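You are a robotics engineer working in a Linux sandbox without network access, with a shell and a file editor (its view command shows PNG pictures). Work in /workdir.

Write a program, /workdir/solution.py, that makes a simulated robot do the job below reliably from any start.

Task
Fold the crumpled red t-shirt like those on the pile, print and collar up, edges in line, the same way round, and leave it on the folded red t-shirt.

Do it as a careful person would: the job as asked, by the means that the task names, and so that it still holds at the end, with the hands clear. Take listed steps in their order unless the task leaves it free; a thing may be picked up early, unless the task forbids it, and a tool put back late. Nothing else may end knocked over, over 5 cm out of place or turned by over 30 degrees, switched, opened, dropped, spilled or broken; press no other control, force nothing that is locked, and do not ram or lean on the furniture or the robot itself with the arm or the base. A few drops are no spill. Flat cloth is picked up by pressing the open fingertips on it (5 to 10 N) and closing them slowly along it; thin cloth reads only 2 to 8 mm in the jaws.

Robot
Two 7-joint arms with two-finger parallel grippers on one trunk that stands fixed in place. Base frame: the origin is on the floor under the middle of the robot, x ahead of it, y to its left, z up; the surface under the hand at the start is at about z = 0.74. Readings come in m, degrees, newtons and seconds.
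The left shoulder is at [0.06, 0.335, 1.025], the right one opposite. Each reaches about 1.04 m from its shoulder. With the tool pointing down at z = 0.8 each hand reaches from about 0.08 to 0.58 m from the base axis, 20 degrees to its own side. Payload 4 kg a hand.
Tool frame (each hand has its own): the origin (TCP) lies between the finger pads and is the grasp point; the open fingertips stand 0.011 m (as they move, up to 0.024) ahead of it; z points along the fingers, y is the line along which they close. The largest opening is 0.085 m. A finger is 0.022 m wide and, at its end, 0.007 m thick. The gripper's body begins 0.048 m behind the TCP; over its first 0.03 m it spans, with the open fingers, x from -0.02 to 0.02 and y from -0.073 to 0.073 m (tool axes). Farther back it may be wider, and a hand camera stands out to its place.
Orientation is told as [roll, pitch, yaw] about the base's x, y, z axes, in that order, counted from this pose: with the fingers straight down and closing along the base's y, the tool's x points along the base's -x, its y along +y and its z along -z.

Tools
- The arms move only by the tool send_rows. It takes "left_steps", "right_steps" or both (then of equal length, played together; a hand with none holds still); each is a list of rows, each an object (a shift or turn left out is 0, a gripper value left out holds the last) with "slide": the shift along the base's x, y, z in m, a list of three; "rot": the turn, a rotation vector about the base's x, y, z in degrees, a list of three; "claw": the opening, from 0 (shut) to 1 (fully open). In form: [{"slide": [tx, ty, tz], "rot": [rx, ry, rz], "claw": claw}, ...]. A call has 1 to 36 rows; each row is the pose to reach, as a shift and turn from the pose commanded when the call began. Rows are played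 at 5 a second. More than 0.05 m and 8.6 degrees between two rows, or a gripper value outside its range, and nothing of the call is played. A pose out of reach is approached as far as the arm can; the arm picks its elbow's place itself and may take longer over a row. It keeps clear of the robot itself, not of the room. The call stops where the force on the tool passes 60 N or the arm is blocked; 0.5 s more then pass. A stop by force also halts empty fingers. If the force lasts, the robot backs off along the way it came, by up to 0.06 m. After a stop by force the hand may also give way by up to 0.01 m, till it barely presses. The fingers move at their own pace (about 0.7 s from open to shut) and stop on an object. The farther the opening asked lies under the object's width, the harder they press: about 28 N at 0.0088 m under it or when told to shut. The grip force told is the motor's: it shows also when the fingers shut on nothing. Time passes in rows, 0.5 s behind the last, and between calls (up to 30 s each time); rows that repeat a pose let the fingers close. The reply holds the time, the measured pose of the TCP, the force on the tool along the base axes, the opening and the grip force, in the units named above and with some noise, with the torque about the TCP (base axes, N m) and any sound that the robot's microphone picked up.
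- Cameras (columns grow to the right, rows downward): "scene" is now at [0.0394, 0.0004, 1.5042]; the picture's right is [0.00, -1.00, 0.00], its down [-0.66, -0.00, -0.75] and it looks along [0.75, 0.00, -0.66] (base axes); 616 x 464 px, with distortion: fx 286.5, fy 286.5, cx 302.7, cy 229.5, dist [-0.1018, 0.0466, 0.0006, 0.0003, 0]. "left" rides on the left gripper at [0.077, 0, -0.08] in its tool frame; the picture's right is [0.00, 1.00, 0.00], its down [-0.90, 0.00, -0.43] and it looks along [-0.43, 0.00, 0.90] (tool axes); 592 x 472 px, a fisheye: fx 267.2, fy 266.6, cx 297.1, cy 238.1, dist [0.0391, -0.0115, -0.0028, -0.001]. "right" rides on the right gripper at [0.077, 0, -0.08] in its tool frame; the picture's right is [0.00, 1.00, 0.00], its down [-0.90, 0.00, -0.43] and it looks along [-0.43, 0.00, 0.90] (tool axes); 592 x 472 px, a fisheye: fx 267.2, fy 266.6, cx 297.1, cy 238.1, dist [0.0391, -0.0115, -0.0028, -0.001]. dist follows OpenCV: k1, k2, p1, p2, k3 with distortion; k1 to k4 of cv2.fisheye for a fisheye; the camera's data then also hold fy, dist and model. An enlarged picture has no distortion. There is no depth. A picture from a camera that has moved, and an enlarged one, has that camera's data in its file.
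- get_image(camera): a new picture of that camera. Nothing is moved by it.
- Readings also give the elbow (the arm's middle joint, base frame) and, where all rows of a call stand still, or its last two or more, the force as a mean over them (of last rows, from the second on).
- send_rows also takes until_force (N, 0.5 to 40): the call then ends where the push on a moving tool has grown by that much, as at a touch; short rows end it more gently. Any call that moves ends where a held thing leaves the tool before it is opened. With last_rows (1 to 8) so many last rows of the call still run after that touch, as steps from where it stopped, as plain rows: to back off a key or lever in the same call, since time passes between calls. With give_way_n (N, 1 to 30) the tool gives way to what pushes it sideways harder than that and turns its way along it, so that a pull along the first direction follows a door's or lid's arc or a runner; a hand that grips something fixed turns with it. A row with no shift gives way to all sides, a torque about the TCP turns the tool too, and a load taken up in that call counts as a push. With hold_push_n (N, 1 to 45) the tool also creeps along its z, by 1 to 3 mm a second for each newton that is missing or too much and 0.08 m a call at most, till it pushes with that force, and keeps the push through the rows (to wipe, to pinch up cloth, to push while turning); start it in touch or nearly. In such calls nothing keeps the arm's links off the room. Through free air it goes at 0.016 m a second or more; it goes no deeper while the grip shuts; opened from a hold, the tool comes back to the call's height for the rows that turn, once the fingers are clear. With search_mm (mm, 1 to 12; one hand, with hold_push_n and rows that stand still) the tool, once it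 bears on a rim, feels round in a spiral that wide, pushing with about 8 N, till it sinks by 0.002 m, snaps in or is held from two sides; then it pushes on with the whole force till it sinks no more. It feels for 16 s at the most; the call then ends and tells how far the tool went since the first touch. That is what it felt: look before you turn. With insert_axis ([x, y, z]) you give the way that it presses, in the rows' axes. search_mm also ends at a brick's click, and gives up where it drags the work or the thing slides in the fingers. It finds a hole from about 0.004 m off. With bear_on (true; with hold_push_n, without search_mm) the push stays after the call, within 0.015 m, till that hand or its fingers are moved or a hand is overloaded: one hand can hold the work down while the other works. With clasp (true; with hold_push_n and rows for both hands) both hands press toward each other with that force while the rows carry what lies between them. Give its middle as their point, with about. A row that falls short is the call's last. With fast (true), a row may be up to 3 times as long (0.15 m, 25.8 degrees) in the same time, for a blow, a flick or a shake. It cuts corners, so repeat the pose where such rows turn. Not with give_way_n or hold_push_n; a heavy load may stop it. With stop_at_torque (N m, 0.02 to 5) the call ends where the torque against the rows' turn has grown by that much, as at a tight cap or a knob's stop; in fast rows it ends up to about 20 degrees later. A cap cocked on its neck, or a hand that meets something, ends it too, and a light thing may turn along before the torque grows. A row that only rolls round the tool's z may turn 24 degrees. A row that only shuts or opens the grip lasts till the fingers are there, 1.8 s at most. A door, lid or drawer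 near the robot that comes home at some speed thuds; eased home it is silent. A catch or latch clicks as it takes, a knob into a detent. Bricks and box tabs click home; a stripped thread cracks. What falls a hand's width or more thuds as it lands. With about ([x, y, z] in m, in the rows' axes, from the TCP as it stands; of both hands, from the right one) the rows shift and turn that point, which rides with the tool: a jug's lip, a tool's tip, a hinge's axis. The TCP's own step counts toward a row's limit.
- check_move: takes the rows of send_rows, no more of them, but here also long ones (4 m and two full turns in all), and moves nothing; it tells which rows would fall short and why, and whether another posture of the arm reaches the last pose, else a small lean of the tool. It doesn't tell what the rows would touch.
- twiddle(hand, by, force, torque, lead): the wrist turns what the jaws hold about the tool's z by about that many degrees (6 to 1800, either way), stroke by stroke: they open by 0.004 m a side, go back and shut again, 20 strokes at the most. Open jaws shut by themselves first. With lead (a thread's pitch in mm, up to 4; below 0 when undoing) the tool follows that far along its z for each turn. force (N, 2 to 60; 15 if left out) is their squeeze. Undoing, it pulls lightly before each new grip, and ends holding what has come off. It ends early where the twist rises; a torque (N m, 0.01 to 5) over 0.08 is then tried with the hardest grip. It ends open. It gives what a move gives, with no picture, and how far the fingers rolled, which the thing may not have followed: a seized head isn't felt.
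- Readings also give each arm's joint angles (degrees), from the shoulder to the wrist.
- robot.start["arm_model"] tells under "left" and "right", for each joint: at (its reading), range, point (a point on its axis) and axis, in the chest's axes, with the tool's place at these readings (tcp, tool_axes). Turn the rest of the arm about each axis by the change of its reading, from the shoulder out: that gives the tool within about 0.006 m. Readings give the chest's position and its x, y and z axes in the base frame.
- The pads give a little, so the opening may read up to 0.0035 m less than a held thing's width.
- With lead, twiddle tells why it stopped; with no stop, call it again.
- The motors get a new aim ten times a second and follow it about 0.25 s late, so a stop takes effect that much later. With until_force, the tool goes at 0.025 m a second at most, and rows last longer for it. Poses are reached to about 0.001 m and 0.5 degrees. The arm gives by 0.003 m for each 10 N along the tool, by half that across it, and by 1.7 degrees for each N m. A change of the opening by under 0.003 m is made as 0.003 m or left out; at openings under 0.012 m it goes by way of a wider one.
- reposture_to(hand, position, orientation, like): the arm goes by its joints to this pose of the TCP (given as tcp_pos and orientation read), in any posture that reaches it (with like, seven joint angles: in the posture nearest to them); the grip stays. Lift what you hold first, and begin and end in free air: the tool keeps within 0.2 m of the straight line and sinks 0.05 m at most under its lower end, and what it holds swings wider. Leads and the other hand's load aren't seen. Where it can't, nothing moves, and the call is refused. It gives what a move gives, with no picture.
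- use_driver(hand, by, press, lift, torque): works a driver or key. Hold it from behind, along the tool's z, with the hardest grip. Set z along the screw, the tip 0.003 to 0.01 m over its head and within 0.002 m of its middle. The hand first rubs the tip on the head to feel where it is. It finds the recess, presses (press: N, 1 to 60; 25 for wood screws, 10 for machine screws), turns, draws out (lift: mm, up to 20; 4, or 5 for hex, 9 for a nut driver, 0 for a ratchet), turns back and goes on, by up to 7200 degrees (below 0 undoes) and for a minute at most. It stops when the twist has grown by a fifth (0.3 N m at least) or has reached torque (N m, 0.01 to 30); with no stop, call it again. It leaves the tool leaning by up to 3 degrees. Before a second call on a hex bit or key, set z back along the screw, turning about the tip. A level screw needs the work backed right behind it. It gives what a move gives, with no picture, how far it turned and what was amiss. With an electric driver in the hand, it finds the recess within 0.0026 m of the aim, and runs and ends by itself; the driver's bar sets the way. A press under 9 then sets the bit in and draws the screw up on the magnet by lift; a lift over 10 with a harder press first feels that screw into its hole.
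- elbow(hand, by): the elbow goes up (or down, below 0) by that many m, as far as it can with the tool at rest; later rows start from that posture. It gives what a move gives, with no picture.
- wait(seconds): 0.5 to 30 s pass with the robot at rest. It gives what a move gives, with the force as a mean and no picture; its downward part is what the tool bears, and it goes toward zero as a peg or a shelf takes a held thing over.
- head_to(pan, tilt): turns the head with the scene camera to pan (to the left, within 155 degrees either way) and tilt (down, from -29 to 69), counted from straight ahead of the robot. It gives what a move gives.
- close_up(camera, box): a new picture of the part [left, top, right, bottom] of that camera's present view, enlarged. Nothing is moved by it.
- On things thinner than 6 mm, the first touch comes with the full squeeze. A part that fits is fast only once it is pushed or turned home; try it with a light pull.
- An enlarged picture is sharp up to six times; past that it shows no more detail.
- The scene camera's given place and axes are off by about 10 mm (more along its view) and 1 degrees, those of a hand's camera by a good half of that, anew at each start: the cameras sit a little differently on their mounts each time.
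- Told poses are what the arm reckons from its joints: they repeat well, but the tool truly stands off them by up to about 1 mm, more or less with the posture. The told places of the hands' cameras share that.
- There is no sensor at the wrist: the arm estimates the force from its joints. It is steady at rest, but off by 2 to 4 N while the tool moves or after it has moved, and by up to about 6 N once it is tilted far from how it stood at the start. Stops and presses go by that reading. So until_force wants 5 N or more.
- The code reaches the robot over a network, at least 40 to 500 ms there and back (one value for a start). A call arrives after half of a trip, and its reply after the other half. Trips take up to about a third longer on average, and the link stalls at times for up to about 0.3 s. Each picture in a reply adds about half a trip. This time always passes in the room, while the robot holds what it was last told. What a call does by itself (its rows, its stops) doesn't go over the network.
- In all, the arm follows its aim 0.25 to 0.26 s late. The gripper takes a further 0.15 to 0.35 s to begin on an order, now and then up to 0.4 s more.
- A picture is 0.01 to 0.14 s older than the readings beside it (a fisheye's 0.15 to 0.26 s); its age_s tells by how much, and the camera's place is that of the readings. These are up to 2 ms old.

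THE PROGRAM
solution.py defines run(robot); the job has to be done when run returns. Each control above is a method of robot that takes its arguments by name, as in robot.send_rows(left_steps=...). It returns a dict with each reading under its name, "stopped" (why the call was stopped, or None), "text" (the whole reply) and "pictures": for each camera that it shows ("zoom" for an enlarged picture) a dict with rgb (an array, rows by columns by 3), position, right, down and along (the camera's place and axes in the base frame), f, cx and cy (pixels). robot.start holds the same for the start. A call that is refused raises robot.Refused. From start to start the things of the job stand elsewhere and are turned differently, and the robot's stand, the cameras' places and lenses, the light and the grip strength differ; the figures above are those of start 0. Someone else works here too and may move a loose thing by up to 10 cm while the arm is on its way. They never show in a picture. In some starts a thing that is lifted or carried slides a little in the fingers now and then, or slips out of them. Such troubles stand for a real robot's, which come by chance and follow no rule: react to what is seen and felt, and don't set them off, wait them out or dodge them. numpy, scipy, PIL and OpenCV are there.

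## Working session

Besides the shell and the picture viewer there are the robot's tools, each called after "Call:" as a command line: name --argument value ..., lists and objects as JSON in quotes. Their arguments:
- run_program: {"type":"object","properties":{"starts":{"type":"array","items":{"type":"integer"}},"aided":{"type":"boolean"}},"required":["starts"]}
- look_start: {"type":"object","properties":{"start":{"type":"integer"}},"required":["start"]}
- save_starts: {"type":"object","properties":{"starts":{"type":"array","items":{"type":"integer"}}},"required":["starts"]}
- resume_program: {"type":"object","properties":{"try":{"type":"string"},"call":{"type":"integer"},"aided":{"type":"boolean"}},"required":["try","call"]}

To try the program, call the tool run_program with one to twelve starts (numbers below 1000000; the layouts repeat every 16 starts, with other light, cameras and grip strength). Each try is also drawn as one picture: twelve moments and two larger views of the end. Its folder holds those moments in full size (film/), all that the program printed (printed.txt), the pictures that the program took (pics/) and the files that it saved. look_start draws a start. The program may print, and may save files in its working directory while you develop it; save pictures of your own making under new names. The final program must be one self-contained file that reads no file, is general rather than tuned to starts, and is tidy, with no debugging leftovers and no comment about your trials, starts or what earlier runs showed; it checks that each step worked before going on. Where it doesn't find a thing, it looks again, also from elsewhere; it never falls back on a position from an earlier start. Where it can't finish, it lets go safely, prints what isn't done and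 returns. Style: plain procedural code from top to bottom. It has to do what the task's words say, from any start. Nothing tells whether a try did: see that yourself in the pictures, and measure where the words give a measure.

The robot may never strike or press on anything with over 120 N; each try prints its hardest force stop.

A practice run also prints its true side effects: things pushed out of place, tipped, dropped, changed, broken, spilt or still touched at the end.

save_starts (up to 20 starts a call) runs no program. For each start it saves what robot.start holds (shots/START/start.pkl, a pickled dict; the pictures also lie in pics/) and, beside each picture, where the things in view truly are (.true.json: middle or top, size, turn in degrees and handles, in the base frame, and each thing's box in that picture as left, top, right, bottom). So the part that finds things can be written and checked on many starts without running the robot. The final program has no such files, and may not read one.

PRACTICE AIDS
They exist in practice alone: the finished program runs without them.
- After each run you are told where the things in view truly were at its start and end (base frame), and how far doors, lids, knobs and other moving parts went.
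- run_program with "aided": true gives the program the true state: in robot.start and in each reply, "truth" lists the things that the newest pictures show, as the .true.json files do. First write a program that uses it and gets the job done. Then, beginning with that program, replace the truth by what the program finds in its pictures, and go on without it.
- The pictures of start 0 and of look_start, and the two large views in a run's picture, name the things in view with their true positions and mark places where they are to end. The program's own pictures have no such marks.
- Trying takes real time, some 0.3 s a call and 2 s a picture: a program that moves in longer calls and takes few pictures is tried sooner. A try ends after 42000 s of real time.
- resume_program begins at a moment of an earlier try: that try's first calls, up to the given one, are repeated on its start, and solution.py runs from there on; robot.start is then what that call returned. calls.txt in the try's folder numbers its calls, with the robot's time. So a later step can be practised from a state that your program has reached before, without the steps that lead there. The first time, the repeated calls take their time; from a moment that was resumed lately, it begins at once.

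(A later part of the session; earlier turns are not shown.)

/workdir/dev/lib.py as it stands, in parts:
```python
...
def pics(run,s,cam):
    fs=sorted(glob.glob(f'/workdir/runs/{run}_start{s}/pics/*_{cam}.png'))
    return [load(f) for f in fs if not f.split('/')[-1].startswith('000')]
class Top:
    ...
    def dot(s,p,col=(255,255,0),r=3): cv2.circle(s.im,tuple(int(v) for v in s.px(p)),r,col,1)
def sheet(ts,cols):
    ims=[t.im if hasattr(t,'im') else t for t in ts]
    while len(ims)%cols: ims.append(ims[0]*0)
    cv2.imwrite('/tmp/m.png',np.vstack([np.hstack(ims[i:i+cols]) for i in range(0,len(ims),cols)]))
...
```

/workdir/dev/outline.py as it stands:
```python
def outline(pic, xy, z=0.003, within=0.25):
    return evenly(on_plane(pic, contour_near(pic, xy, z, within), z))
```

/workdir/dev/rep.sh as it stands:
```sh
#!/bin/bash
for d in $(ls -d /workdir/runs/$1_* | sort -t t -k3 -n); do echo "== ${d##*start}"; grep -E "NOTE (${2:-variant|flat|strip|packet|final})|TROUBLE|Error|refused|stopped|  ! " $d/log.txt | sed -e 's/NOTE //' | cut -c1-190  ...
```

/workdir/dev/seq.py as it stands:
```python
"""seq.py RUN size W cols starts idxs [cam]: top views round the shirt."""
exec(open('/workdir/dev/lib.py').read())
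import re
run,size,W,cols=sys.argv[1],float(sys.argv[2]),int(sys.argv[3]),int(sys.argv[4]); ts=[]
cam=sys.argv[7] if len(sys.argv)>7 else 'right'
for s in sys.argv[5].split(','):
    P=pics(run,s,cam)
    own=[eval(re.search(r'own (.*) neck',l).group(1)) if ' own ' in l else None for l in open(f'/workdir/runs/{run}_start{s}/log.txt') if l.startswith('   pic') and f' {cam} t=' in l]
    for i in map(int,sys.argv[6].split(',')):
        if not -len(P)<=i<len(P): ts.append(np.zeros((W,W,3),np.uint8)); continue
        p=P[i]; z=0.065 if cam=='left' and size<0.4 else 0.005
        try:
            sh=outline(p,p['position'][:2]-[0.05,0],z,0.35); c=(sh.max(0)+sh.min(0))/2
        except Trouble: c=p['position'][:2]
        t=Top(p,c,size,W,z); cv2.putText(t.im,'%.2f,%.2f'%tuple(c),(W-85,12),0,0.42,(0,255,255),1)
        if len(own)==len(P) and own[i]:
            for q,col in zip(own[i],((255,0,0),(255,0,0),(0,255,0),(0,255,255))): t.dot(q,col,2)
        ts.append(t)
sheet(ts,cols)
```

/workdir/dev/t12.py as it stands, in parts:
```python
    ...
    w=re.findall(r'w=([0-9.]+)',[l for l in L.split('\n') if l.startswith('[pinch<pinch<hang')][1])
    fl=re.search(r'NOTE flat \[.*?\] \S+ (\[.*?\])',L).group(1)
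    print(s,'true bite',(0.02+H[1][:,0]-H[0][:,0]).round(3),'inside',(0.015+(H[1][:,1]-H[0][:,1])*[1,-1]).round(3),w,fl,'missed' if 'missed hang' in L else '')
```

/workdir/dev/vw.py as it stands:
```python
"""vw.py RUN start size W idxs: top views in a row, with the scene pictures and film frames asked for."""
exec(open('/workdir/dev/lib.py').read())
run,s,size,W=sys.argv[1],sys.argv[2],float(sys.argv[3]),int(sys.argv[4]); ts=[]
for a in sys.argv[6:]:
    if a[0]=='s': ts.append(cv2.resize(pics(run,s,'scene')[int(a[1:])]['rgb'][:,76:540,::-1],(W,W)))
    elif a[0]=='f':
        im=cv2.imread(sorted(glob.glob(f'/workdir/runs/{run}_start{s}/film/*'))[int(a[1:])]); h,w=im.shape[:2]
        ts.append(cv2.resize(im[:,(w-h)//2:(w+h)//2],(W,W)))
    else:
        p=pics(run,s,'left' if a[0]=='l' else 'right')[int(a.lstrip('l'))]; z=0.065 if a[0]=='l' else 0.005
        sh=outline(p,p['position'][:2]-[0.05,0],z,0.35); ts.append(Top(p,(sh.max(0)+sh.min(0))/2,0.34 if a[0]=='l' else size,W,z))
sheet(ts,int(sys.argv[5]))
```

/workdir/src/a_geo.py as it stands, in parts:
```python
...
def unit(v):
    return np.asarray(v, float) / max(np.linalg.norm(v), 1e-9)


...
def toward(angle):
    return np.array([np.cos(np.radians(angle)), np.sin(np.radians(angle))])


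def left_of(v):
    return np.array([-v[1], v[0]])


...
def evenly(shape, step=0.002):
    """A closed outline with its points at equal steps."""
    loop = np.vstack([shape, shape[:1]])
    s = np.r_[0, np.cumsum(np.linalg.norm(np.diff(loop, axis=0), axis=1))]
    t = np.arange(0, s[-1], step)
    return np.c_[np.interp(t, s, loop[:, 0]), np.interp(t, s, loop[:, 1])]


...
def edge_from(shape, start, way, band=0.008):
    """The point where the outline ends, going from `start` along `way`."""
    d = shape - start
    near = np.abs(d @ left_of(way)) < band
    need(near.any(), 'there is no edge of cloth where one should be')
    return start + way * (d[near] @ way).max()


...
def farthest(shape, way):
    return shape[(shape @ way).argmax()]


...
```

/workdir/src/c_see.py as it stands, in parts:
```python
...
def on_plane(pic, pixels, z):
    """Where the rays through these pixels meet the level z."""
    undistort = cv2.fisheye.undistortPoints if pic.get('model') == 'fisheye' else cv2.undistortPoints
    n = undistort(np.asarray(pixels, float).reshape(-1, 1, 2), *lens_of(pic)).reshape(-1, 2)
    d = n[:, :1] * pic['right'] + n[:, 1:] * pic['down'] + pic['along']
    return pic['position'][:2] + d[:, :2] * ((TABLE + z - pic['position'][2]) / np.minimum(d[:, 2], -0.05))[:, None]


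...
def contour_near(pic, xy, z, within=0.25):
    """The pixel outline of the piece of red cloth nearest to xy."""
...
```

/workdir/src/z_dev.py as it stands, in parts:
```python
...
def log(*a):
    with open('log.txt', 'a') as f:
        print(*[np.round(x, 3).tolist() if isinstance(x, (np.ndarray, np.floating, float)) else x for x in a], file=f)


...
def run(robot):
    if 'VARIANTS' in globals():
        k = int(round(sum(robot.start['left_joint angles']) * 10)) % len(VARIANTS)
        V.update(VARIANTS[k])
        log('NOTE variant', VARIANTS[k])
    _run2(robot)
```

Call:
run_program --starts '[128,129,130,131,132,134,135,136,137,138,139,144]'

```text
start 128: the program ran to its end; ended at 206 s after 84 calls; force stops 0; side effects: none; picture: runs/031_start128/film.png
truly, at the start (base frame, m): red pile top [0.666, 0.37, 0.794], turned -90.0 degrees; red t-shirt middle [0.628, -0.26, 0.766], its own corners (two of the hem, then the upper outer ends) [[0.62, -0.277, 0.741], [0.679, -0.247, 0.741], [0.717, -0.228, 0.745], [0.55, -0.321, 0.741]], the middle of its top edge [0.742, -0.267, 0.741], 24% lying open; folded red t-shirt middle [0.661, 0.366, 0.783], turned -89.0 degrees; folded red t-shirt middle [0.671, 0.37, 0.762], turned -91.0 degrees; shirt board middle [0.666, 0.37, 0.746], turned -90.0 degrees
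truly, at the end (base frame, m): red pile top [0.666, 0.37, 0.794], turned -90.0 degrees; red t-shirt middle [0.661, 0.369, 0.807], its own corners (two of the hem, then the upper outer ends) [[0.742, 0.458, 0.795], [0.733, 0.319, 0.799], [0.662, 0.335, 0.821], [0.739, 0.423, 0.797]], the middle of its top edge [0.774, 0.341, 0.795], 32% lying open; folded red t-shirt middle [0.661, 0.366, 0.783], turned -89.0 degrees; folded red t-shirt middle [0.671, 0.37, 0.762], turned -91.0 degrees; shirt board middle [0.666, 0.37, 0.746], turned -90.0 degrees
not done: its edges are not in line with the pile

start 129: the program ran to its end; ended at 421 s after 167 calls; force stops 0; side effects: kids tee is still touched; picture: runs/031_start129/film.png
truly, at the start (base frame, m): red pile top [0.516, 0.32, 0.794], turned -90.0 degrees; red t-shirt middle [0.579, -0.314, 0.766], its own corners (two of the hem, then the upper outer ends) [[0.578, -0.333, 0.741], [0.622, -0.283, 0.741], [0.65, -0.25, 0.745], [0.53, -0.399, 0.741]], the middle of its top edge [0.688, -0.278, 0.741], 24% lying open; folded red t-shirt middle [0.511, 0.316, 0.783], turned -89.0 degrees; folded red t-shirt middle [0.521, 0.32, 0.762], turned -91.0 degrees; shirt board middle [0.516, 0.32, 0.746], turned -90.0 degrees
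truly, at the end (base frame, m): red pile top [0.516, 0.32, 0.794], turned -90.0 degrees; red t-shirt middle [0.56, -0.07, 0.745], its own corners (two of the hem, then the upper outer ends) [[0.775, 0.083, 0.742], [0.786, -0.101, 0.757], [0.457, -0.133, 0.761], [0.468, 0.052, 0.741]], the middle of its top edge [0.364, -0.111, 0.742], 72% lying open; folded red t-shirt middle [0.511, 0.316, 0.783], turned -89.0 degrees; folded red t-shirt middle [0.521, 0.32, 0.762], turned -91.0 degrees; shirt board middle [0.516, 0.32, 0.746], turned -90.0 degrees
CRASH RuntimeError('time cap')

start 130: the program ran to its end; ended at 200 s after 90 calls; force stops 0; side effects: none; picture: runs/031_start130/film.png
truly, at the start (base frame, m): red pile top [0.516, 0.32, 0.794], turned -90.0 degrees; red t-shirt middle [0.543, -0.339, 0.766], its own corners (two of the hem, then the upper outer ends) [[0.545, -0.358, 0.741], [0.583, -0.303, 0.741], [0.606, -0.268, 0.745], [0.505, -0.43, 0.741]], the middle of its top edge [0.648, -0.29, 0.741], 24% lying open; folded red t-shirt middle [0.511, 0.315, 0.783], turned -89.0 degrees; folded red t-shirt middle [0.521, 0.319, 0.762], turned -91.0 degrees; shirt board middle [0.516, 0.32, 0.746], turned -90.0 degrees
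truly, at the end (base frame, m): red pile top [0.516, 0.32, 0.794], turned -90.0 degrees; red t-shirt middle [0.5, 0.318, 0.81], its own corners (two of the hem, then the upper outer ends) [[0.584, 0.366, 0.795], [0.557, 0.302, 0.806], [0.555, 0.281, 0.806], [0.525, 0.349, 0.812]], the middle of its top edge [0.618, 0.31, 0.795], 27% lying open; folded red t-shirt middle [0.511, 0.315, 0.783], turned -89.0 degrees; folded red t-shirt middle [0.521, 0.319, 0.762], turned -91.0 degrees; shirt board middle [0.516, 0.32, 0.746], turned -90.0 degrees
the shirt lies folded on the pile

start 131: the program ran to its end; ended at 426 s after 153 calls; force stops 0; side effects: none; picture: runs/031_start131/film.png
truly, at the start (base frame, m): red pile top [0.516, 0.32, 0.794], turned -90.0 degrees; red t-shirt middle [0.516, -0.38, 0.766], its own corners (two of the hem, then the upper outer ends) [[0.506, -0.396, 0.741], [0.569, -0.374, 0.741], [0.608, -0.359, 0.745], [0.431, -0.431, 0.741]], the middle of its top edge [0.629, -0.401, 0.741], 24% lying open; folded red t-shirt middle [0.511, 0.315, 0.783], turned -89.0 degrees; folded red t-shirt middle [0.521, 0.319, 0.762], turned -91.0 degrees; shirt board middle [0.516, 0.32, 0.746], turned -90.0 degrees
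truly, at the end (base frame, m): red pile top [0.516, 0.32, 0.794], turned -90.0 degrees; red t-shirt middle [0.476, -0.035, 0.759], its own corners (two of the hem, then the upper outer ends) [[0.47, -0.164, 0.754], [0.563, -0.031, 0.747], [0.461, -0.063, 0.759], [0.429, -0.202, 0.741]], the middle of its top edge [0.505, -0.08, 0.742], 30% lying open; folded red t-shirt middle [0.511, 0.315, 0.783], turned -89.0 degrees; folded red t-shirt middle [0.521, 0.319, 0.762], turned -91.0 degrees; shirt board middle [0.516, 0.32, 0.746], turned -90.0 degrees
CRASH RuntimeError('time cap')

start 132: the program ran to its end; ended at 427 s after 159 calls; force stops 0; side effects: kids tee is still touched; picture: runs/031_start132/film.png
truly, at the start (base frame, m): red pile top [0.565, 0.364, 0.794], turned -92.0 degrees; red t-shirt middle [0.601, -0.26, 0.766], its own corners (two of the hem, then the upper outer ends) [[0.597, -0.279, 0.741], [0.649, -0.237, 0.741], [0.682, -0.21, 0.745], [0.538, -0.336, 0.741]], the middle of its top edge [0.715, -0.244, 0.741], 24% lying open; folded red t-shirt middle [0.56, 0.36, 0.783], turned -90.0 degrees; folded red t-shirt middle [0.57, 0.362, 0.762], turned -93.0 degrees; shirt board middle [0.565, 0.364, 0.746], turned -92.0 degrees
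truly, at the end (base frame, m): red pile top [0.565, 0.364, 0.794], turned -92.0 degrees; red t-shirt middle [0.475, 0.017, 0.759], its own corners (two of the hem, then the upper outer ends) [[0.381, 0.042, 0.742], [0.489, -0.07, 0.782], [0.545, -0.162, 0.742], [0.53, 0.027, 0.754]], the middle of its top edge [0.429, -0.051, 0.742], 28% lying open; folded red t-shirt middle [0.56, 0.36, 0.783], turned -90.0 degrees; shirt board middle [0.565, 0.364, 0.746], turned -92.0 degrees; folded red t-shirt middle [0.57, 0.362, 0.762], turned -93.0 degrees
CRASH RuntimeError('time cap')

start 134: the program ran to its end; ended at 208 s after 89 calls; force stops 0; side effects: none; picture: runs/031_start134/film.png
truly, at the start (base frame, m): red pile top [0.516, 0.32, 0.794], turned -90.0 degrees; red t-shirt middle [0.56, -0.315, 0.766], its own corners (two of the hem, then the upper outer ends) [[0.547, -0.33, 0.741], [0.613, -0.317, 0.741], [0.654, -0.308, 0.745], [0.468, -0.353, 0.741]], the middle of its top edge [0.668, -0.353, 0.741], 24% lying open; folded red t-shirt middle [0.511, 0.316, 0.783], turned -89.0 degrees; folded red t-shirt middle [0.521, 0.32, 0.762], turned -91.0 degrees; shirt board middle [0.516, 0.32, 0.746], turned -90.0 degrees
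truly, at the end (base frame, m): red pile top [0.516, 0.32, 0.794], turned -90.0 degrees; red t-shirt middle [0.509, 0.319, 0.808], its own corners (two of the hem, then the upper outer ends) [[0.591, 0.369, 0.802], [0.593, 0.272, 0.804], [0.545, 0.267, 0.813], [0.511, 0.384, 0.803]], the middle of its top edge [0.622, 0.315, 0.795], 28% lying open; folded red t-shirt middle [0.511, 0.316, 0.783], turned -89.0 degrees; folded red t-shirt middle [0.521, 0.32, 0.762], turned -91.0 degrees; shirt board middle [0.516, 0.32, 0.746], turned -90.0 degrees
the shirt lies folded on the pile

start 135: the program ran to its end; ended at 219 s after 90 calls; force stops 0; side effects: none; picture: runs/031_start135/film.png
truly, at the start (base frame, m): red pile top [0.566, 0.37, 0.794], turned -90.0 degrees; red t-shirt middle [0.526, -0.3, 0.766], its own corners (two of the hem, then the upper outer ends) [[0.523, -0.318, 0.741], [0.572, -0.272, 0.741], [0.602, -0.243, 0.745], [0.469, -0.38, 0.741]], the middle of its top edge [0.638, -0.273, 0.741], 24% lying open; folded red t-shirt middle [0.561, 0.365, 0.783], turned -89.0 degrees; folded red t-shirt middle [0.571, 0.369, 0.762], turned -91.0 degrees; shirt board middle [0.566, 0.37, 0.746], turned -90.0 degrees
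truly, at the end (base frame, m): red pile top [0.566, 0.37, 0.794], turned -90.0 degrees; red t-shirt middle [0.559, 0.369, 0.807], its own corners (two of the hem, then the upper outer ends) [[0.636, 0.419, 0.809], [0.652, 0.306, 0.797], [0.624, 0.332, 0.809], [0.589, 0.432, 0.808]], the middle of its top edge [0.671, 0.37, 0.795], 28% lying open; folded red t-shirt middle [0.561, 0.365, 0.783], turned -89.0 degrees; folded red t-shirt middle [0.571, 0.369, 0.762], turned -91.0 degrees; shirt board middle [0.566, 0.37, 0.746], turned -90.0 degrees
the shirt lies folded on the pile

start 136: the program ran to its end; ended at 194 s after 82 calls; force stops 0; side effects: none; picture: runs/031_start136/film.png
truly, at the start (base frame, m): red pile top [0.615, 0.34, 0.794], turned -98.0 degrees; red t-shirt middle [0.588, -0.369, 0.766], its own corners (two of the hem, then the upper outer ends) [[0.582, -0.387, 0.741], [0.639, -0.352, 0.741], [0.674, -0.33, 0.745], [0.516, -0.437, 0.741]], the middle of its top edge [0.703, -0.367, 0.741], 24% lying open; folded red t-shirt middle [0.609, 0.336, 0.783], turned -97.0 degrees; folded red t-shirt middle [0.619, 0.333, 0.762], turned -99.0 degrees; shirt board middle [0.615, 0.34, 0.746], turned -98.0 degrees
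truly, at the end (base frame, m): red pile top [0.615, 0.34, 0.794], turned -98.0 degrees; red t-shirt middle [0.63, 0.292, 0.8], its own corners (two of the hem, then the upper outer ends) [[0.704, 0.349, 0.795], [0.532, 0.421, 0.795], [0.671, 0.287, 0.799], [0.787, 0.302, 0.745]], the middle of its top edge [0.721, 0.27, 0.784], 36% lying open; folded red t-shirt middle [0.609, 0.336, 0.783], turned -97.0 degrees; folded red t-shirt middle [0.619, 0.333, 0.762], turned -99.0 degrees; shirt board middle [0.615, 0.34, 0.746], turned -98.0 degrees
not done: its edges are not in line with the pile; its print is not up

start 137: the program ran to its end; ended at 424 s after 151 calls; force stops 0; side effects: kids tee is still touched; picture: runs/031_start137/film.png
truly, at the start (base frame, m): red pile top [0.515, 0.288, 0.794], turned -93.0 degrees; red t-shirt middle [0.527, -0.272, 0.766], its own corners (two of the hem, then the upper outer ends) [[0.524, -0.29, 0.741], [0.575, -0.247, 0.741], [0.607, -0.22, 0.745], [0.466, -0.349, 0.741]], the middle of its top edge [0.641, -0.252, 0.741], 24% lying open; folded red t-shirt middle [0.51, 0.284, 0.783], turned -92.0 degrees; folded red t-shirt middle [0.52, 0.285, 0.762], turned -94.0 degrees; shirt board middle [0.515, 0.288, 0.746], turned -93.0 degrees
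truly, at the end (base frame, m): red pile top [0.515, 0.288, 0.794], turned -93.0 degrees; red t-shirt middle [0.469, -0.072, 0.758], its own corners (two of the hem, then the upper outer ends) [[0.459, -0.168, 0.783], [0.539, -0.022, 0.742], [0.485, -0.139, 0.763], [0.543, -0.211, 0.747]], the middle of its top edge [0.514, -0.187, 0.751], 28% lying open; folded red t-shirt middle [0.51, 0.284, 0.783], turned -92.0 degrees; folded red t-shirt middle [0.52, 0.285, 0.762], turned -94.0 degrees; shirt board middle [0.515, 0.288, 0.746], turned -93.0 degrees
CRASH RuntimeError('time cap')

start 138: the program ran to its end; ended at 276 s after 107 calls; force stops 0; side effects: none; picture: runs/031_start138/film.png
truly, at the start (base frame, m): red pile top [0.516, 0.37, 0.794], turned -90.0 degrees; red t-shirt middle [0.534, -0.335, 0.766], its own corners (two of the hem, then the upper outer ends) [[0.524, -0.351, 0.741], [0.587, -0.329, 0.741], [0.627, -0.314, 0.745], [0.449, -0.386, 0.741]], the middle of its top edge [0.647, -0.356, 0.741], 24% lying open; folded red t-shirt middle [0.511, 0.366, 0.783], turned -89.0 degrees; folded red t-shirt middle [0.521, 0.37, 0.762], turned -91.0 degrees; shirt board middle [0.516, 0.37, 0.746], turned -90.0 degrees
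truly, at the end (base frame, m): red pile top [0.516, 0.37, 0.794], turned -90.0 degrees; red t-shirt middle [0.504, 0.366, 0.809], its own corners (two of the hem, then the upper outer ends) [[0.58, 0.413, 0.798], [0.573, 0.317, 0.803], [0.532, 0.302, 0.81], [0.512, 0.399, 0.811]], the middle of its top edge [0.624, 0.369, 0.795], 28% lying open; folded red t-shirt middle [0.511, 0.365, 0.783], turned -89.0 degrees; folded red t-shirt middle [0.521, 0.37, 0.762], turned -91.0 degrees; shirt board middle [0.516, 0.37, 0.746], turned -90.0 degrees
the shirt lies folded on the pile

start 139: the program ran to its end; ended at 206 s after 90 calls; force stops 0; side effects: none; picture: runs/031_start139/film.png
truly, at the start (base frame, m): red pile top [0.516, 0.52, 0.794], turned -90.0 degrees; red t-shirt middle [0.573, -0.181, 0.766], its own corners (two of the hem, then the upper outer ends) [[0.565, -0.198, 0.741], [0.626, -0.169, 0.741], [0.663, -0.15, 0.745], [0.494, -0.24, 0.741]], the middle of its top edge [0.688, -0.191, 0.741], 24% lying open; folded red t-shirt middle [0.511, 0.516, 0.783], turned -89.0 degrees; folded red t-shirt middle [0.521, 0.52, 0.762], turned -91.0 degrees; shirt board middle [0.516, 0.52, 0.746], turned -90.0 degrees
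truly, at the end (base frame, m): red pile top [0.516, 0.52, 0.794], turned -90.0 degrees; red t-shirt middle [0.507, 0.521, 0.807], its own corners (two of the hem, then the upper outer ends) [[0.589, 0.566, 0.799], [0.589, 0.477, 0.799], [0.541, 0.479, 0.804], [0.521, 0.569, 0.81]], the middle of its top edge [0.624, 0.519, 0.794], 27% lying open; folded red t-shirt middle [0.511, 0.516, 0.783], turned -89.0 degrees; folded red t-shirt middle [0.521, 0.52, 0.762], turned -91.0 degrees; shirt board middle [0.516, 0.52, 0.746], turned -90.0 degrees
the shirt lies folded on the pile

start 144: the program ran to its end; ended at 195 s after 84 calls; force stops 0; side effects: none; picture: runs/031_start144/film.png
truly, at the start (base frame, m): red pile top [0.666, 0.37, 0.794], turned -90.0 degrees; red t-shirt middle [0.628, -0.26, 0.766], its own corners (two of the hem, then the upper outer ends) [[0.62, -0.277, 0.741], [0.679, -0.247, 0.741], [0.717, -0.228, 0.745], [0.55, -0.321, 0.741]], the middle of its top edge [0.742, -0.267, 0.741], 24% lying open; folded red t-shirt middle [0.661, 0.366, 0.783], turned -89.0 degrees; folded red t-shirt middle [0.671, 0.37, 0.762], turned -91.0 degrees; shirt board middle [0.666, 0.37, 0.746], turned -90.0 degrees
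truly, at the end (base frame, m): red pile top [0.666, 0.37, 0.794], turned -90.0 degrees; red t-shirt middle [0.68, 0.375, 0.804], its own corners (two of the hem, then the upper outer ends) [[0.756, 0.487, 0.742], [0.782, 0.275, 0.789], [0.693, 0.356, 0.8], [0.744, 0.417, 0.805]], the middle of its top edge [0.782, 0.368, 0.784], 32% lying open; folded red t-shirt middle [0.661, 0.366, 0.783], turned -89.0 degrees; folded red t-shirt middle [0.671, 0.37, 0.762], turned -91.0 degrees; shirt board middle [0.666, 0.37, 0.746], turned -90.0 degrees
not done: its edges are not in line with the pile
```

```bash
cd /workdir/dev; cat > rep2.sh <<'E'
#!/bin/bash
# rep2.sh RUN starts: one line a start
r=$1; shift
for s in "$@"; do echo "== $s $(python3 - /workdir/runs/${r}_start$s/log.txt <<'P'
import sys,re
o=[]
for l in open(sys.argv[1]):
    l=l.strip()
    if l.startswith('NOTE variant'): o.append(l[13:])
    elif l.startswith('NOTE state'): o.append('S%d%s'%(l.count("'")//2,'H' if 'hem True' in l else ''))
    elif l.startswith('NOTE flat'): o.append('FLAT'+''.join(re.findall(r'\[.*?\]',l)[1:]).replace(' ','').replace('0.','.'))
    elif l.startswith('NOTE flip'): w=l.split(); o.append(w[2][0]+w[3][0].upper()+(w[4] if w[2]=='sleeve' else w[5][:-1])[1:])
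    elif l.startswith('NOTE packet'): o.append('PACKET'+'x'.join(l.split()[-2:]))
    elif l.startswith('NOTE strip'): o.append('STRIP')
    elif l.startswith('NOTE final'): o.append('FINAL'+l[11:].replace(' ','').replace('0.','.'))
    elif l.startswith('TROUBLE'): o.append('!'+l[8:60]+'!')
    elif 'stopped' in l: o.append('STOP')
print(' '.join(o)[:int(__import__('os').environ.get('N',520))])
P
)"; done
E
chmod +x rep2.sh; ./rep2.sh 031 128 129 130 131 132 134 135 136 137 138 139 144
```

```text
== 128 {} S0 S1 S2H S2H S3H FLAT[.426,.427,.433][.315,.314,.32][.203,.198] sR.199 sR.087 cR.149 cR.054 sL.205 sL.086 cL.104 STRIP PACKET0.22x0.192 FINAL[.016,.008,.041,.015]print.175
== 129 {'outs': 1} S0 S1 S2H S2H !missed hang<lay_flat! S2H S3H FLAT[.422,.425,.424][.308,.309,.31][.194,.195] sR.188 sR.084 cR.15 cR.079 sL.198 sL.091 cL.108 STRIP PACKET0.213x0.196 !missed deliver! PACKET0.218x0.199 !missed deliver! PACKET0.218x0.199 !missed deliver! !deliver the fingers get no hold on the folded shirt! S0 S1 S1 S1 S2 S3H S4H FLAT[.439,.435,.433][.325,.323,.321][.205,.2] sR.186 sR.084 cR.152 cR.069 sL.205
== 130 {} S0 S1 S2H S2H S3H FLAT[.42,.42,.415][.314,.313,.309][.208,.19] sR.17 sR.08 cR.155 cR.073 sL.212 sL.088 cL.139 cL.063 STRIP PACKET0.211x0.179 FINAL[.008,.007,.011,-.003]print.209
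== 131 {'outs': 1} S0 S1 S2H S2H S3H FLAT[.421,.424,.428][.315,.315,.314][.192,.204] sR.197 sR.087 cR.151 cR.064 sL.194 sL.085 cL.143 cL.044 STRIP PACKET0.215x0.184 !missed deliver! PACKET0.219x0.182 !missed deliver! PACKET0.221x0.183 !missed deliver! !deliver the fingers get no hold on the folded shirt! S0 S1 S1 S1 S1 S1 S1 S1
== 132 {'outs': 1} S0 S1 S2H S2H S3H FLAT[.428,.426,.428][.319,.316,.316][.196,.188] sR.179 sR.085 cR.125 cR.037 sL.192 sL.08 cL.135 cL.073 STRIP PACKET0.212x0.177 !missed deliver! PACKET0.219x0.175 !missed deliver! PACKET0.218x0.174 !missed deliver! !deliver the fingers get no hold on the folded shirt! S0 S1 S1 S1 S1 S1 S1 S1 S1
== 134 {} S0 S1 S2H S2H S3H FLAT[.42,.42,.424][.32,.319,.317][.183,.19] sR.172 sR.079 cR.151 cR.065 sL.176 sL.091 cL.154 cL.05 STRIP PACKET0.209x0.185 FINAL[.011,.002,.008,.007]print.195
== 135 {} S0 S1 S2H S2H S3H FLAT[.422,.423,.424][.317,.318,.317][.182,.193] sR.188 sR.079 cR.125 cR.045 sL.181 sL.09 cL.155 cL.053 STRIP PACKET0.213x0.179 FINAL[.012,.003,.012,.004]print.199
== 136 {} S0 S1 S2H S2H S3H FLAT[.43,.428,.426][.317,.315,.318][.204,.199] sR.201 sR.083 cR.146 cR.055 sL.209 sL.089 cL.108 STRIP PACKET0.228x0.196 FINAL[.058,.029,.004,.039]print.044
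== 137 {'outs': 1} S0 S1 S2H S2H S3H FLAT[.421,.421,.427][.312,.314,.315][.204,.187] sR.179 sR.087 cR.135 cR.065 sL.206 sL.089 cL.108 STRIP PACKET0.216x0.192 !missed deliver! PACKET0.226x0.194 !missed deliver! PACKET0.228x0.197 !missed deliver! !deliver the fingers get no hold on the folded shirt! S0 S1 S1 S1 S1 S1 S1 S1 S1 S1
== 138 {} S0 S1 S2H S2H S3 S1 S2H S3H FLAT[.429,.425,.423][.31,.313,.316][.203,.181] sR.175 sR.09 cR.157 cR.054 sL.206 sL.088 cL.138 cL.063 STRIP PACKET0.212x0.187 FINAL[.012,.003,.008,.006]print.205
== 139 {} S0 S1 S2H S2H S3H FLAT[.427,.423,.426][.316,.316,.317][.189,.196] sR.186 sR.082 cR.147 cR.064 sL.19 sL.078 cL.141 cL.064 STRIP PACKET0.211x0.175 FINAL[.013,.003,.012,.0]print.207
== 144 {'outs': 1} S0 S1 S2H S2H S3H FLAT[.425,.424,.427][.315,.315,.319][.193,.213] sR.218 sR.088 cR.125 cR.05 sL.194 sL.088 cL.104 STRIP PACKET0.219x0.199 FINAL[.016,-.002,.032,.016]print.172
```

```bash
cd /workdir/dev && cat > t13.py <<'E'
exec(open('/workdir/dev/lib.py').read())
ts=[]
def top(p,size,z,W=330):
    sh=outline(p,p['position'][:2]-[0.05,0],z,0.35); return Top(p,(sh.max(0)+sh.min(0))/2,size,W,z)
for s in (128,136,144):
    P=pics('031',s,'right'); ts+=[top(P[-4],0.55,0.005),top(P[-3],0.55,0.005),top(P[-1],0.33,0.005),top(pics('031',s,'left')[-1],0.36,0.065)]
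for s in (130,134,135,138,139): ts.append(top(pics('031',s,'left')[-1],0.32,0.065))
sheet(ts,6)
E
python3 t13.py; for s in 128 136 144 129 131; do echo $s $(grep 'NOTE strip' ../runs/031_start$s/log.txt | head -1 | cut -c12-) $(grep -E 'pinch<fold_hem' ../runs/031_start$s/log.txt | sed -n 2p | grep -oE 'w=[0-9.]+') $(grep -E 'pinch<deliver' ../runs/031_start$s/log.txt | sed -n 2p | grep -oE 'w=[0-9.]+'); done
```

```text
128 [0.466, -0.046] -175.031 [[0.09, -0.09], [0.09, -0.089], [0.084, -0.091], [0.085, -0.09], [0.091, -0.089]] w=0.0032 w=0.0011 w=0.0047 w=0.0068
136 [0.406, -0.102] -174.817 [[0.089, -0.086], [0.087, -0.089], [0.087, -0.091], [0.094, -0.096], [0.098, -0.097]] w=0.0032 w=0.0015 w=0.0044 w=0.0083
144 [0.452, -0.07] -174.887 [[0.084, -0.085], [0.089, -0.089], [0.088, -0.094], [0.093, -0.095], [0.096, -0.094]] w=0.0043 w=0.0036 w=0.0032 w=0.0032
129 [0.359, -0.083] -179.827 [[0.087, -0.089], [0.09, -0.09], [0.088, -0.091], [0.093, -0.094], [0.097, -0.094]] w=0.0039 w=0.0024 w=0.0000 w=0.0021
131 [0.379, -0.089] 176.866 [[0.091, -0.09], [0.089, -0.091], [0.085, -0.092], [0.084, -0.089], [0.082, -0.081]] w=0.0023 w=0.0023 w=0.0027 w=0.0023
```

View /tmp/m.png

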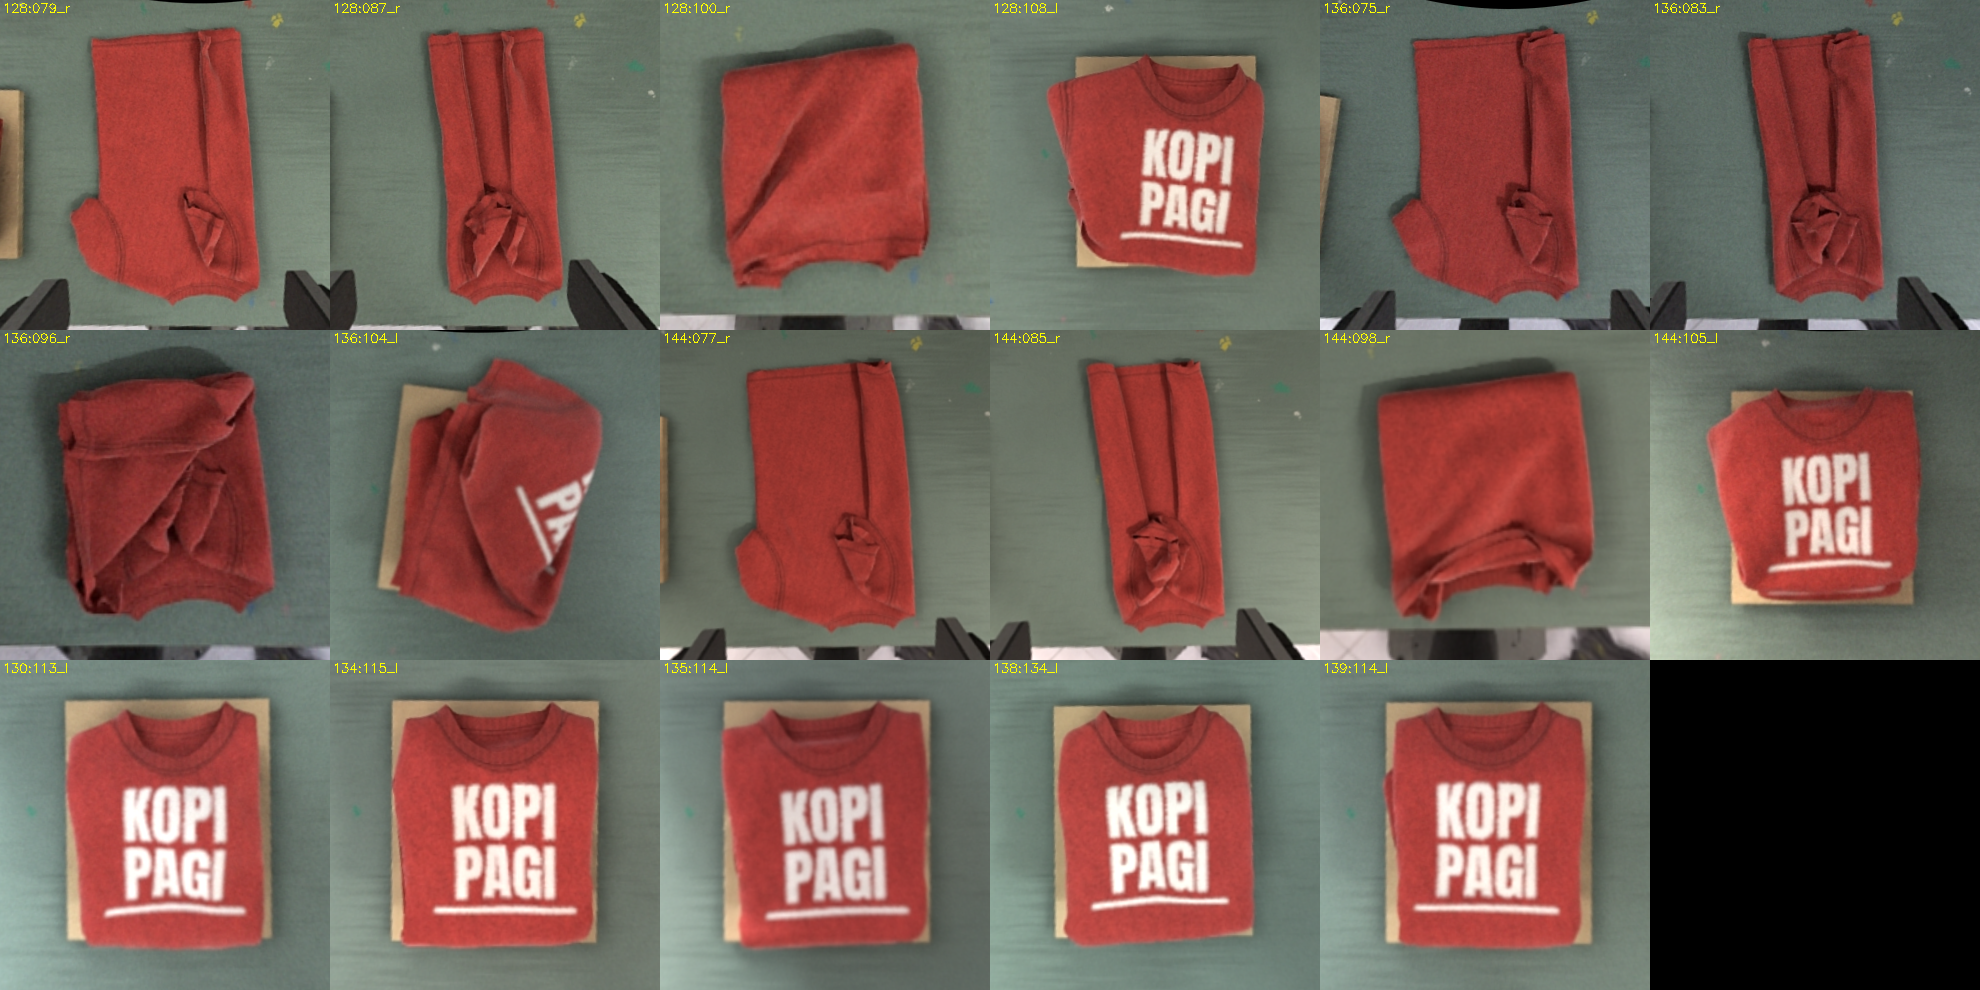

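```bash
cd /workdir/dev && for s in 129 131 132 137; do python3 - $s <<'E'
import sys
L=[l for l in open(f'/workdir/runs/031_start{sys.argv[1]}/log.txt') if (l.startswith('   pic') and ' right t=' in l) or 'no hold' in l]
k=[i for i,l in enumerate(L) if 'no hold' in l][0]; print(sys.argv[1],k,len(L)-1)
E
done; python3 seq.py 031 0.6 240 8 131,132,137 -8,-7,-6,-5,-4,-3,-2,-1; for s in 130 134 135 138 139 128 136; do echo $s $(grep -E 'pinch<fold_hem' ../runs/031_start$s/log.txt | sed -n 2p | sed -e 's/ q=[-0-9,]*//g' | cut -d'|' -f2-) $(grep -E 'pinch<deliver' ../runs/031_start$s/log.txt | sed -n 2p | grep -oE 'w=[0-9.]+'); done
```

```text
129 21 34
131 21 29
132 21 30
137 20 30
130 l 0.783 -0.030 0.009 -73 10 -31 Fz=0.5 w=0.0023 | r 0.773 -0.153 0.008 82 3 24 Fz=0.4 w=0.0023 w=0.0072 w=0.0081
134 l 0.779 -0.036 0.011 -76 9 -34 Fz=5.4 w=0.0033 | r 0.772 -0.159 0.007 79 4 22 Fz=2.2 w=0.0029 w=0.0077 w=0.0073
135 l 0.786 0.009 0.010 107 9 -29 Fz=2.4 w=0.0036 | r 0.782 -0.107 0.008 77 6 25 Fz=2.2 w=0.0028 w=0.0068 w=0.0072
138 l 0.779 -0.009 0.008 106 8 -29 Fz=1.0 w=0.0032 | r 0.778 -0.124 0.008 81 4 28 Fz=2.5 w=0.0024 w=0.0072 w=0.0076
139 l 0.772 0.072 0.009 99 4 -27 Fz=0.9 w=0.0029 | r 0.774 -0.052 0.008 79 5 28 Fz=-0.6 w=0.0035 w=0.0072 w=0.0075
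128 l 0.864 0.061 0.011 -60 21 -37 Fz=4.7 w=0.0032 | r 0.873 -0.080 0.012 60 23 40 Fz=1.0 w=0.0011 w=0.0047 w=0.0068
136 l 0.804 0.012 0.011 -70 12 -32 Fz=4.1 w=0.0032 | r 0.810 -0.145 0.008 70 10 28 Fz=0.9 w=0.0015 w=0.0044 w=0.0083
```

View /tmp/m.png

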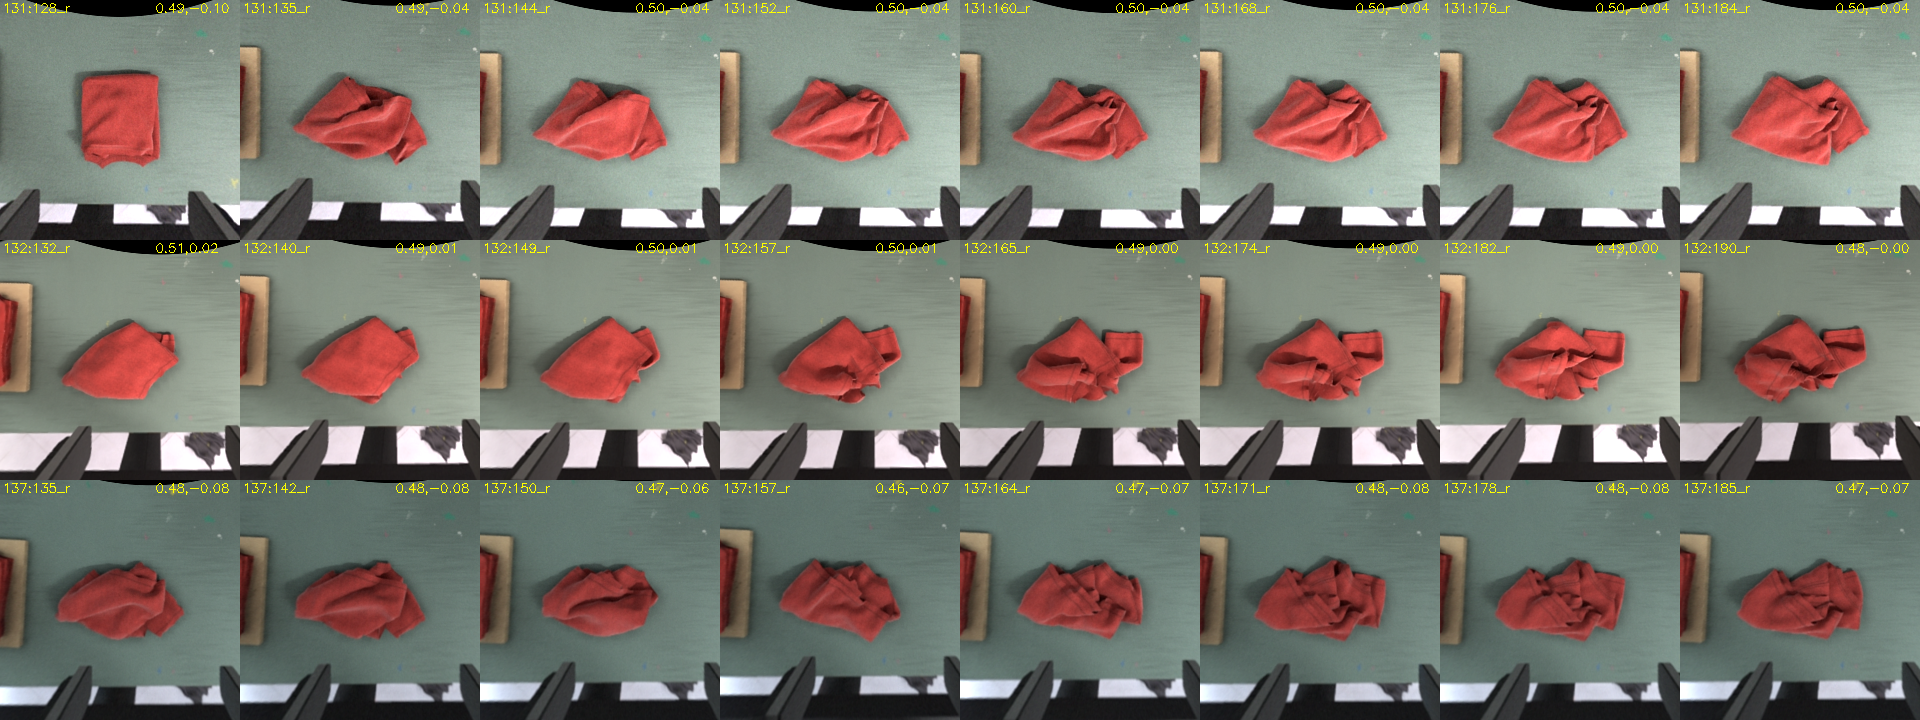

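```bash
cd /workdir/dev && cat > t14.py <<'E'
exec(open('/workdir/dev/lib.py').read())
import re,os
old_hem=hem_of
def hem_new(shape):
    best,least=None,0.03
    for angle in range(-60,61,10):
        a,b=farthest(shape,toward(angle+45)),farthest(shape,toward(angle-45))
        band=shape[shape@toward(angle)>(shape@toward(angle)).max()-0.06]
        a,b=farthest(band,toward(angle+45)),farthest(band,toward(angle-45))
        across=unit(a-b); out=-left_of(across)
        if not 0.26<np.linalg.norm(a-b)<0.345 or across[1]<0.5: continue
        try:
            misfit=[(edge_from(shape,p,out)-p)@out for p in np.linspace(a,b,7)[1:-1]]
            sides=[(edge_from(shape,c-out*d,s*across)-c)@(s*across) for c,s in((a,1),(b,-1)) for d in (0.05,0.1,0.14)]
        except Trouble: continue
        m=max(np.abs(misfit).max()*1.5,np.abs(sides).max())
        if m<least: best,least=(a,b),m
    return best,least
ts=[];n=[0,0,0,0]
for d in sorted(glob.glob('/workdir/runs/02[4-9]_*')+glob.glob('/workdir/runs/03*_*')):
    if not os.path.exists(d+'/log.txt'): continue
    run,s=d.split('/')[-1].split('_start')
    L=[l for l in open(d+'/log.txt') if l.startswith('   pic') and ' right t=' in l]
    P=pics(run,s,'right')
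    if len(P)!=len(L): continue
    for p,l in zip(P,L):
        if 'look<lay_flat' not in l: continue
        try: sh=evenly(on_plane(p,contour_near(p,p['position'][:2]-[0.08,0],0.008,0.2),0.008))
        except Trouble: continue
        o=old_hem(sh); h,m=hem_new(sh); n[(o is not None)*2+(h is not None)]+=1
        if (o is None)!=(h is None) or (o is not None and np.abs(np.array(o)-h).max()>0.008):
            t=Top(p,(sh.max(0)+sh.min(0))/2,0.6,200,0.008)
            for q in o or (): t.dot(q,(255,255,0),4)
            for q in h or (): t.dot(q,(0,255,0),6)
            ts.append(t)
print(n,len(ts)); sheet(ts[:40],10)
E
python3 t14.py
```

```text
[100, 1, 12, 104] 19
```

View /tmp/m.png

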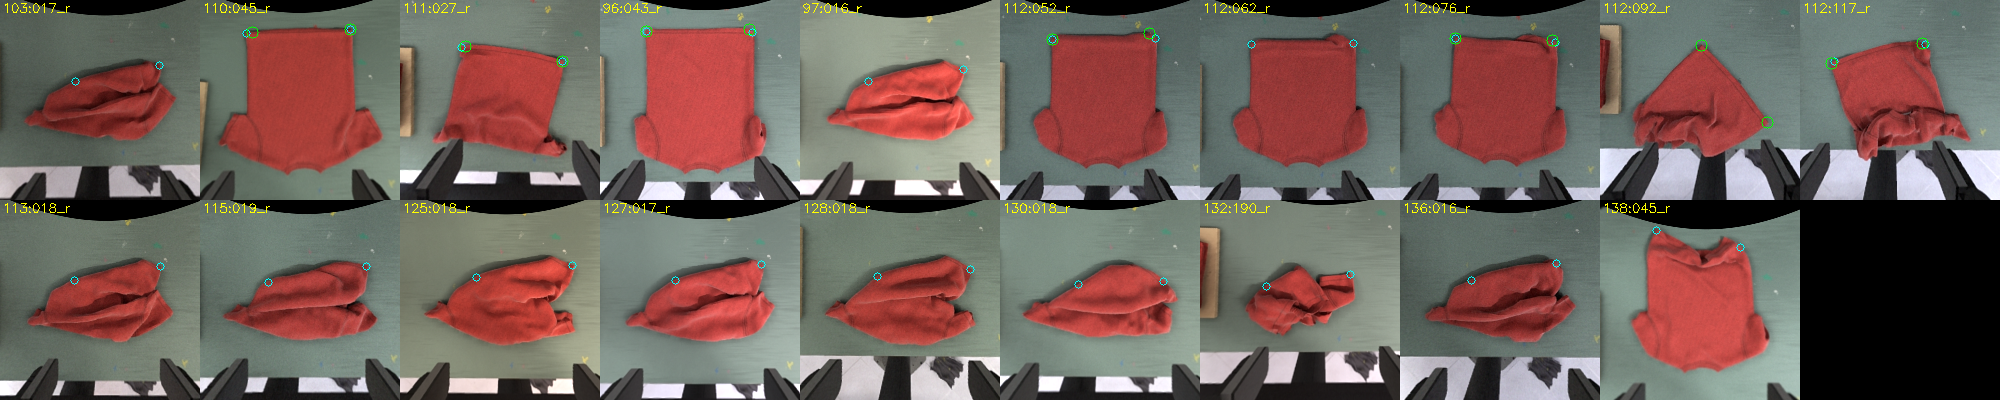

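```bash
cd /workdir/dev && for s in 128 129 130 131 132 134 135 136 137 138 139 144; do echo $s $(grep -E '^\[(pinch<pinch<hang|hang<)' ../runs/031_start$s/log.txt | sed -n 2,3p | grep -oE 'w=[0-9.]+') $(grep -E 'NOTE fix right' ../runs/031_start$s/log.txt | head -2 | cut -c15- | python3 -c "
import sys,numpy as np
a=[np.array(eval(l)) for l in sys.stdin]; print((a[0]-a[1]).round(1))"); done; python3 vw.py 031 138 0.6 450 4 3 7 8 9
```

```text
128 w=0.0025 w=0.0025 w=0.0022 w=0.0025 [-2.6 2.3 -1.7 -4.3 -2.5 -6.3]
129 w=0.0033 w=0.0015 w=0.0312 w=0.0309 [ 2.3 0.5 5.2 -2. 6.2 2.3]
130 w=0.0041 w=0.0029 w=0.0041 w=0.0029 [-1.5 2.7 4. -5.2 -2.9 2.4]
131 w=0.0027 w=0.0023 w=0.0027 w=0.0023 [-3. 3.1 -0.5 -6. -4.3 -2.3]
132 w=0.0024 w=0.0032 w=0.0024 w=0.0032 [-0.3 1.1 1.9 -2.3 2.4 -2.9]
134 w=0.0040 w=0.0024 w=0.0040 w=0.0024 [ 0.9 7.5 -2.6 -12.5 2.2 0.8]
135 w=0.0032 w=0.0028 w=0.0032 w=0.0024 [-0.9 2.3 -0.3 -5.2 -0.1 -0.1]
136 w=0.0024 w=0.0027 w=0.0024 w=0.0027 [ 1.2 1.9 1.9 -6. 3. 0.8]
137 w=0.0023 w=0.0032 w=0.0023 w=0.0032 [-4.6 2.4 -0.9 -3.6 -7.1 -4. ]
138 w=0.0024 w=0.0028 w=0.0024 w=0.0028 [-3. 0. 1.2 -1.5 -5.1 -1.9]
139 w=0.0029 w=0.0029 w=0.0029 w=0.0029 [-1.5 5.1 -3.3 -6.4 -0.2 2.9]
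144 w=0.0036 w=0.0025 w=0.0036 w=0.0025 [-1.8 0.1 3.2 -2.7 -2.6 -1.5]
```

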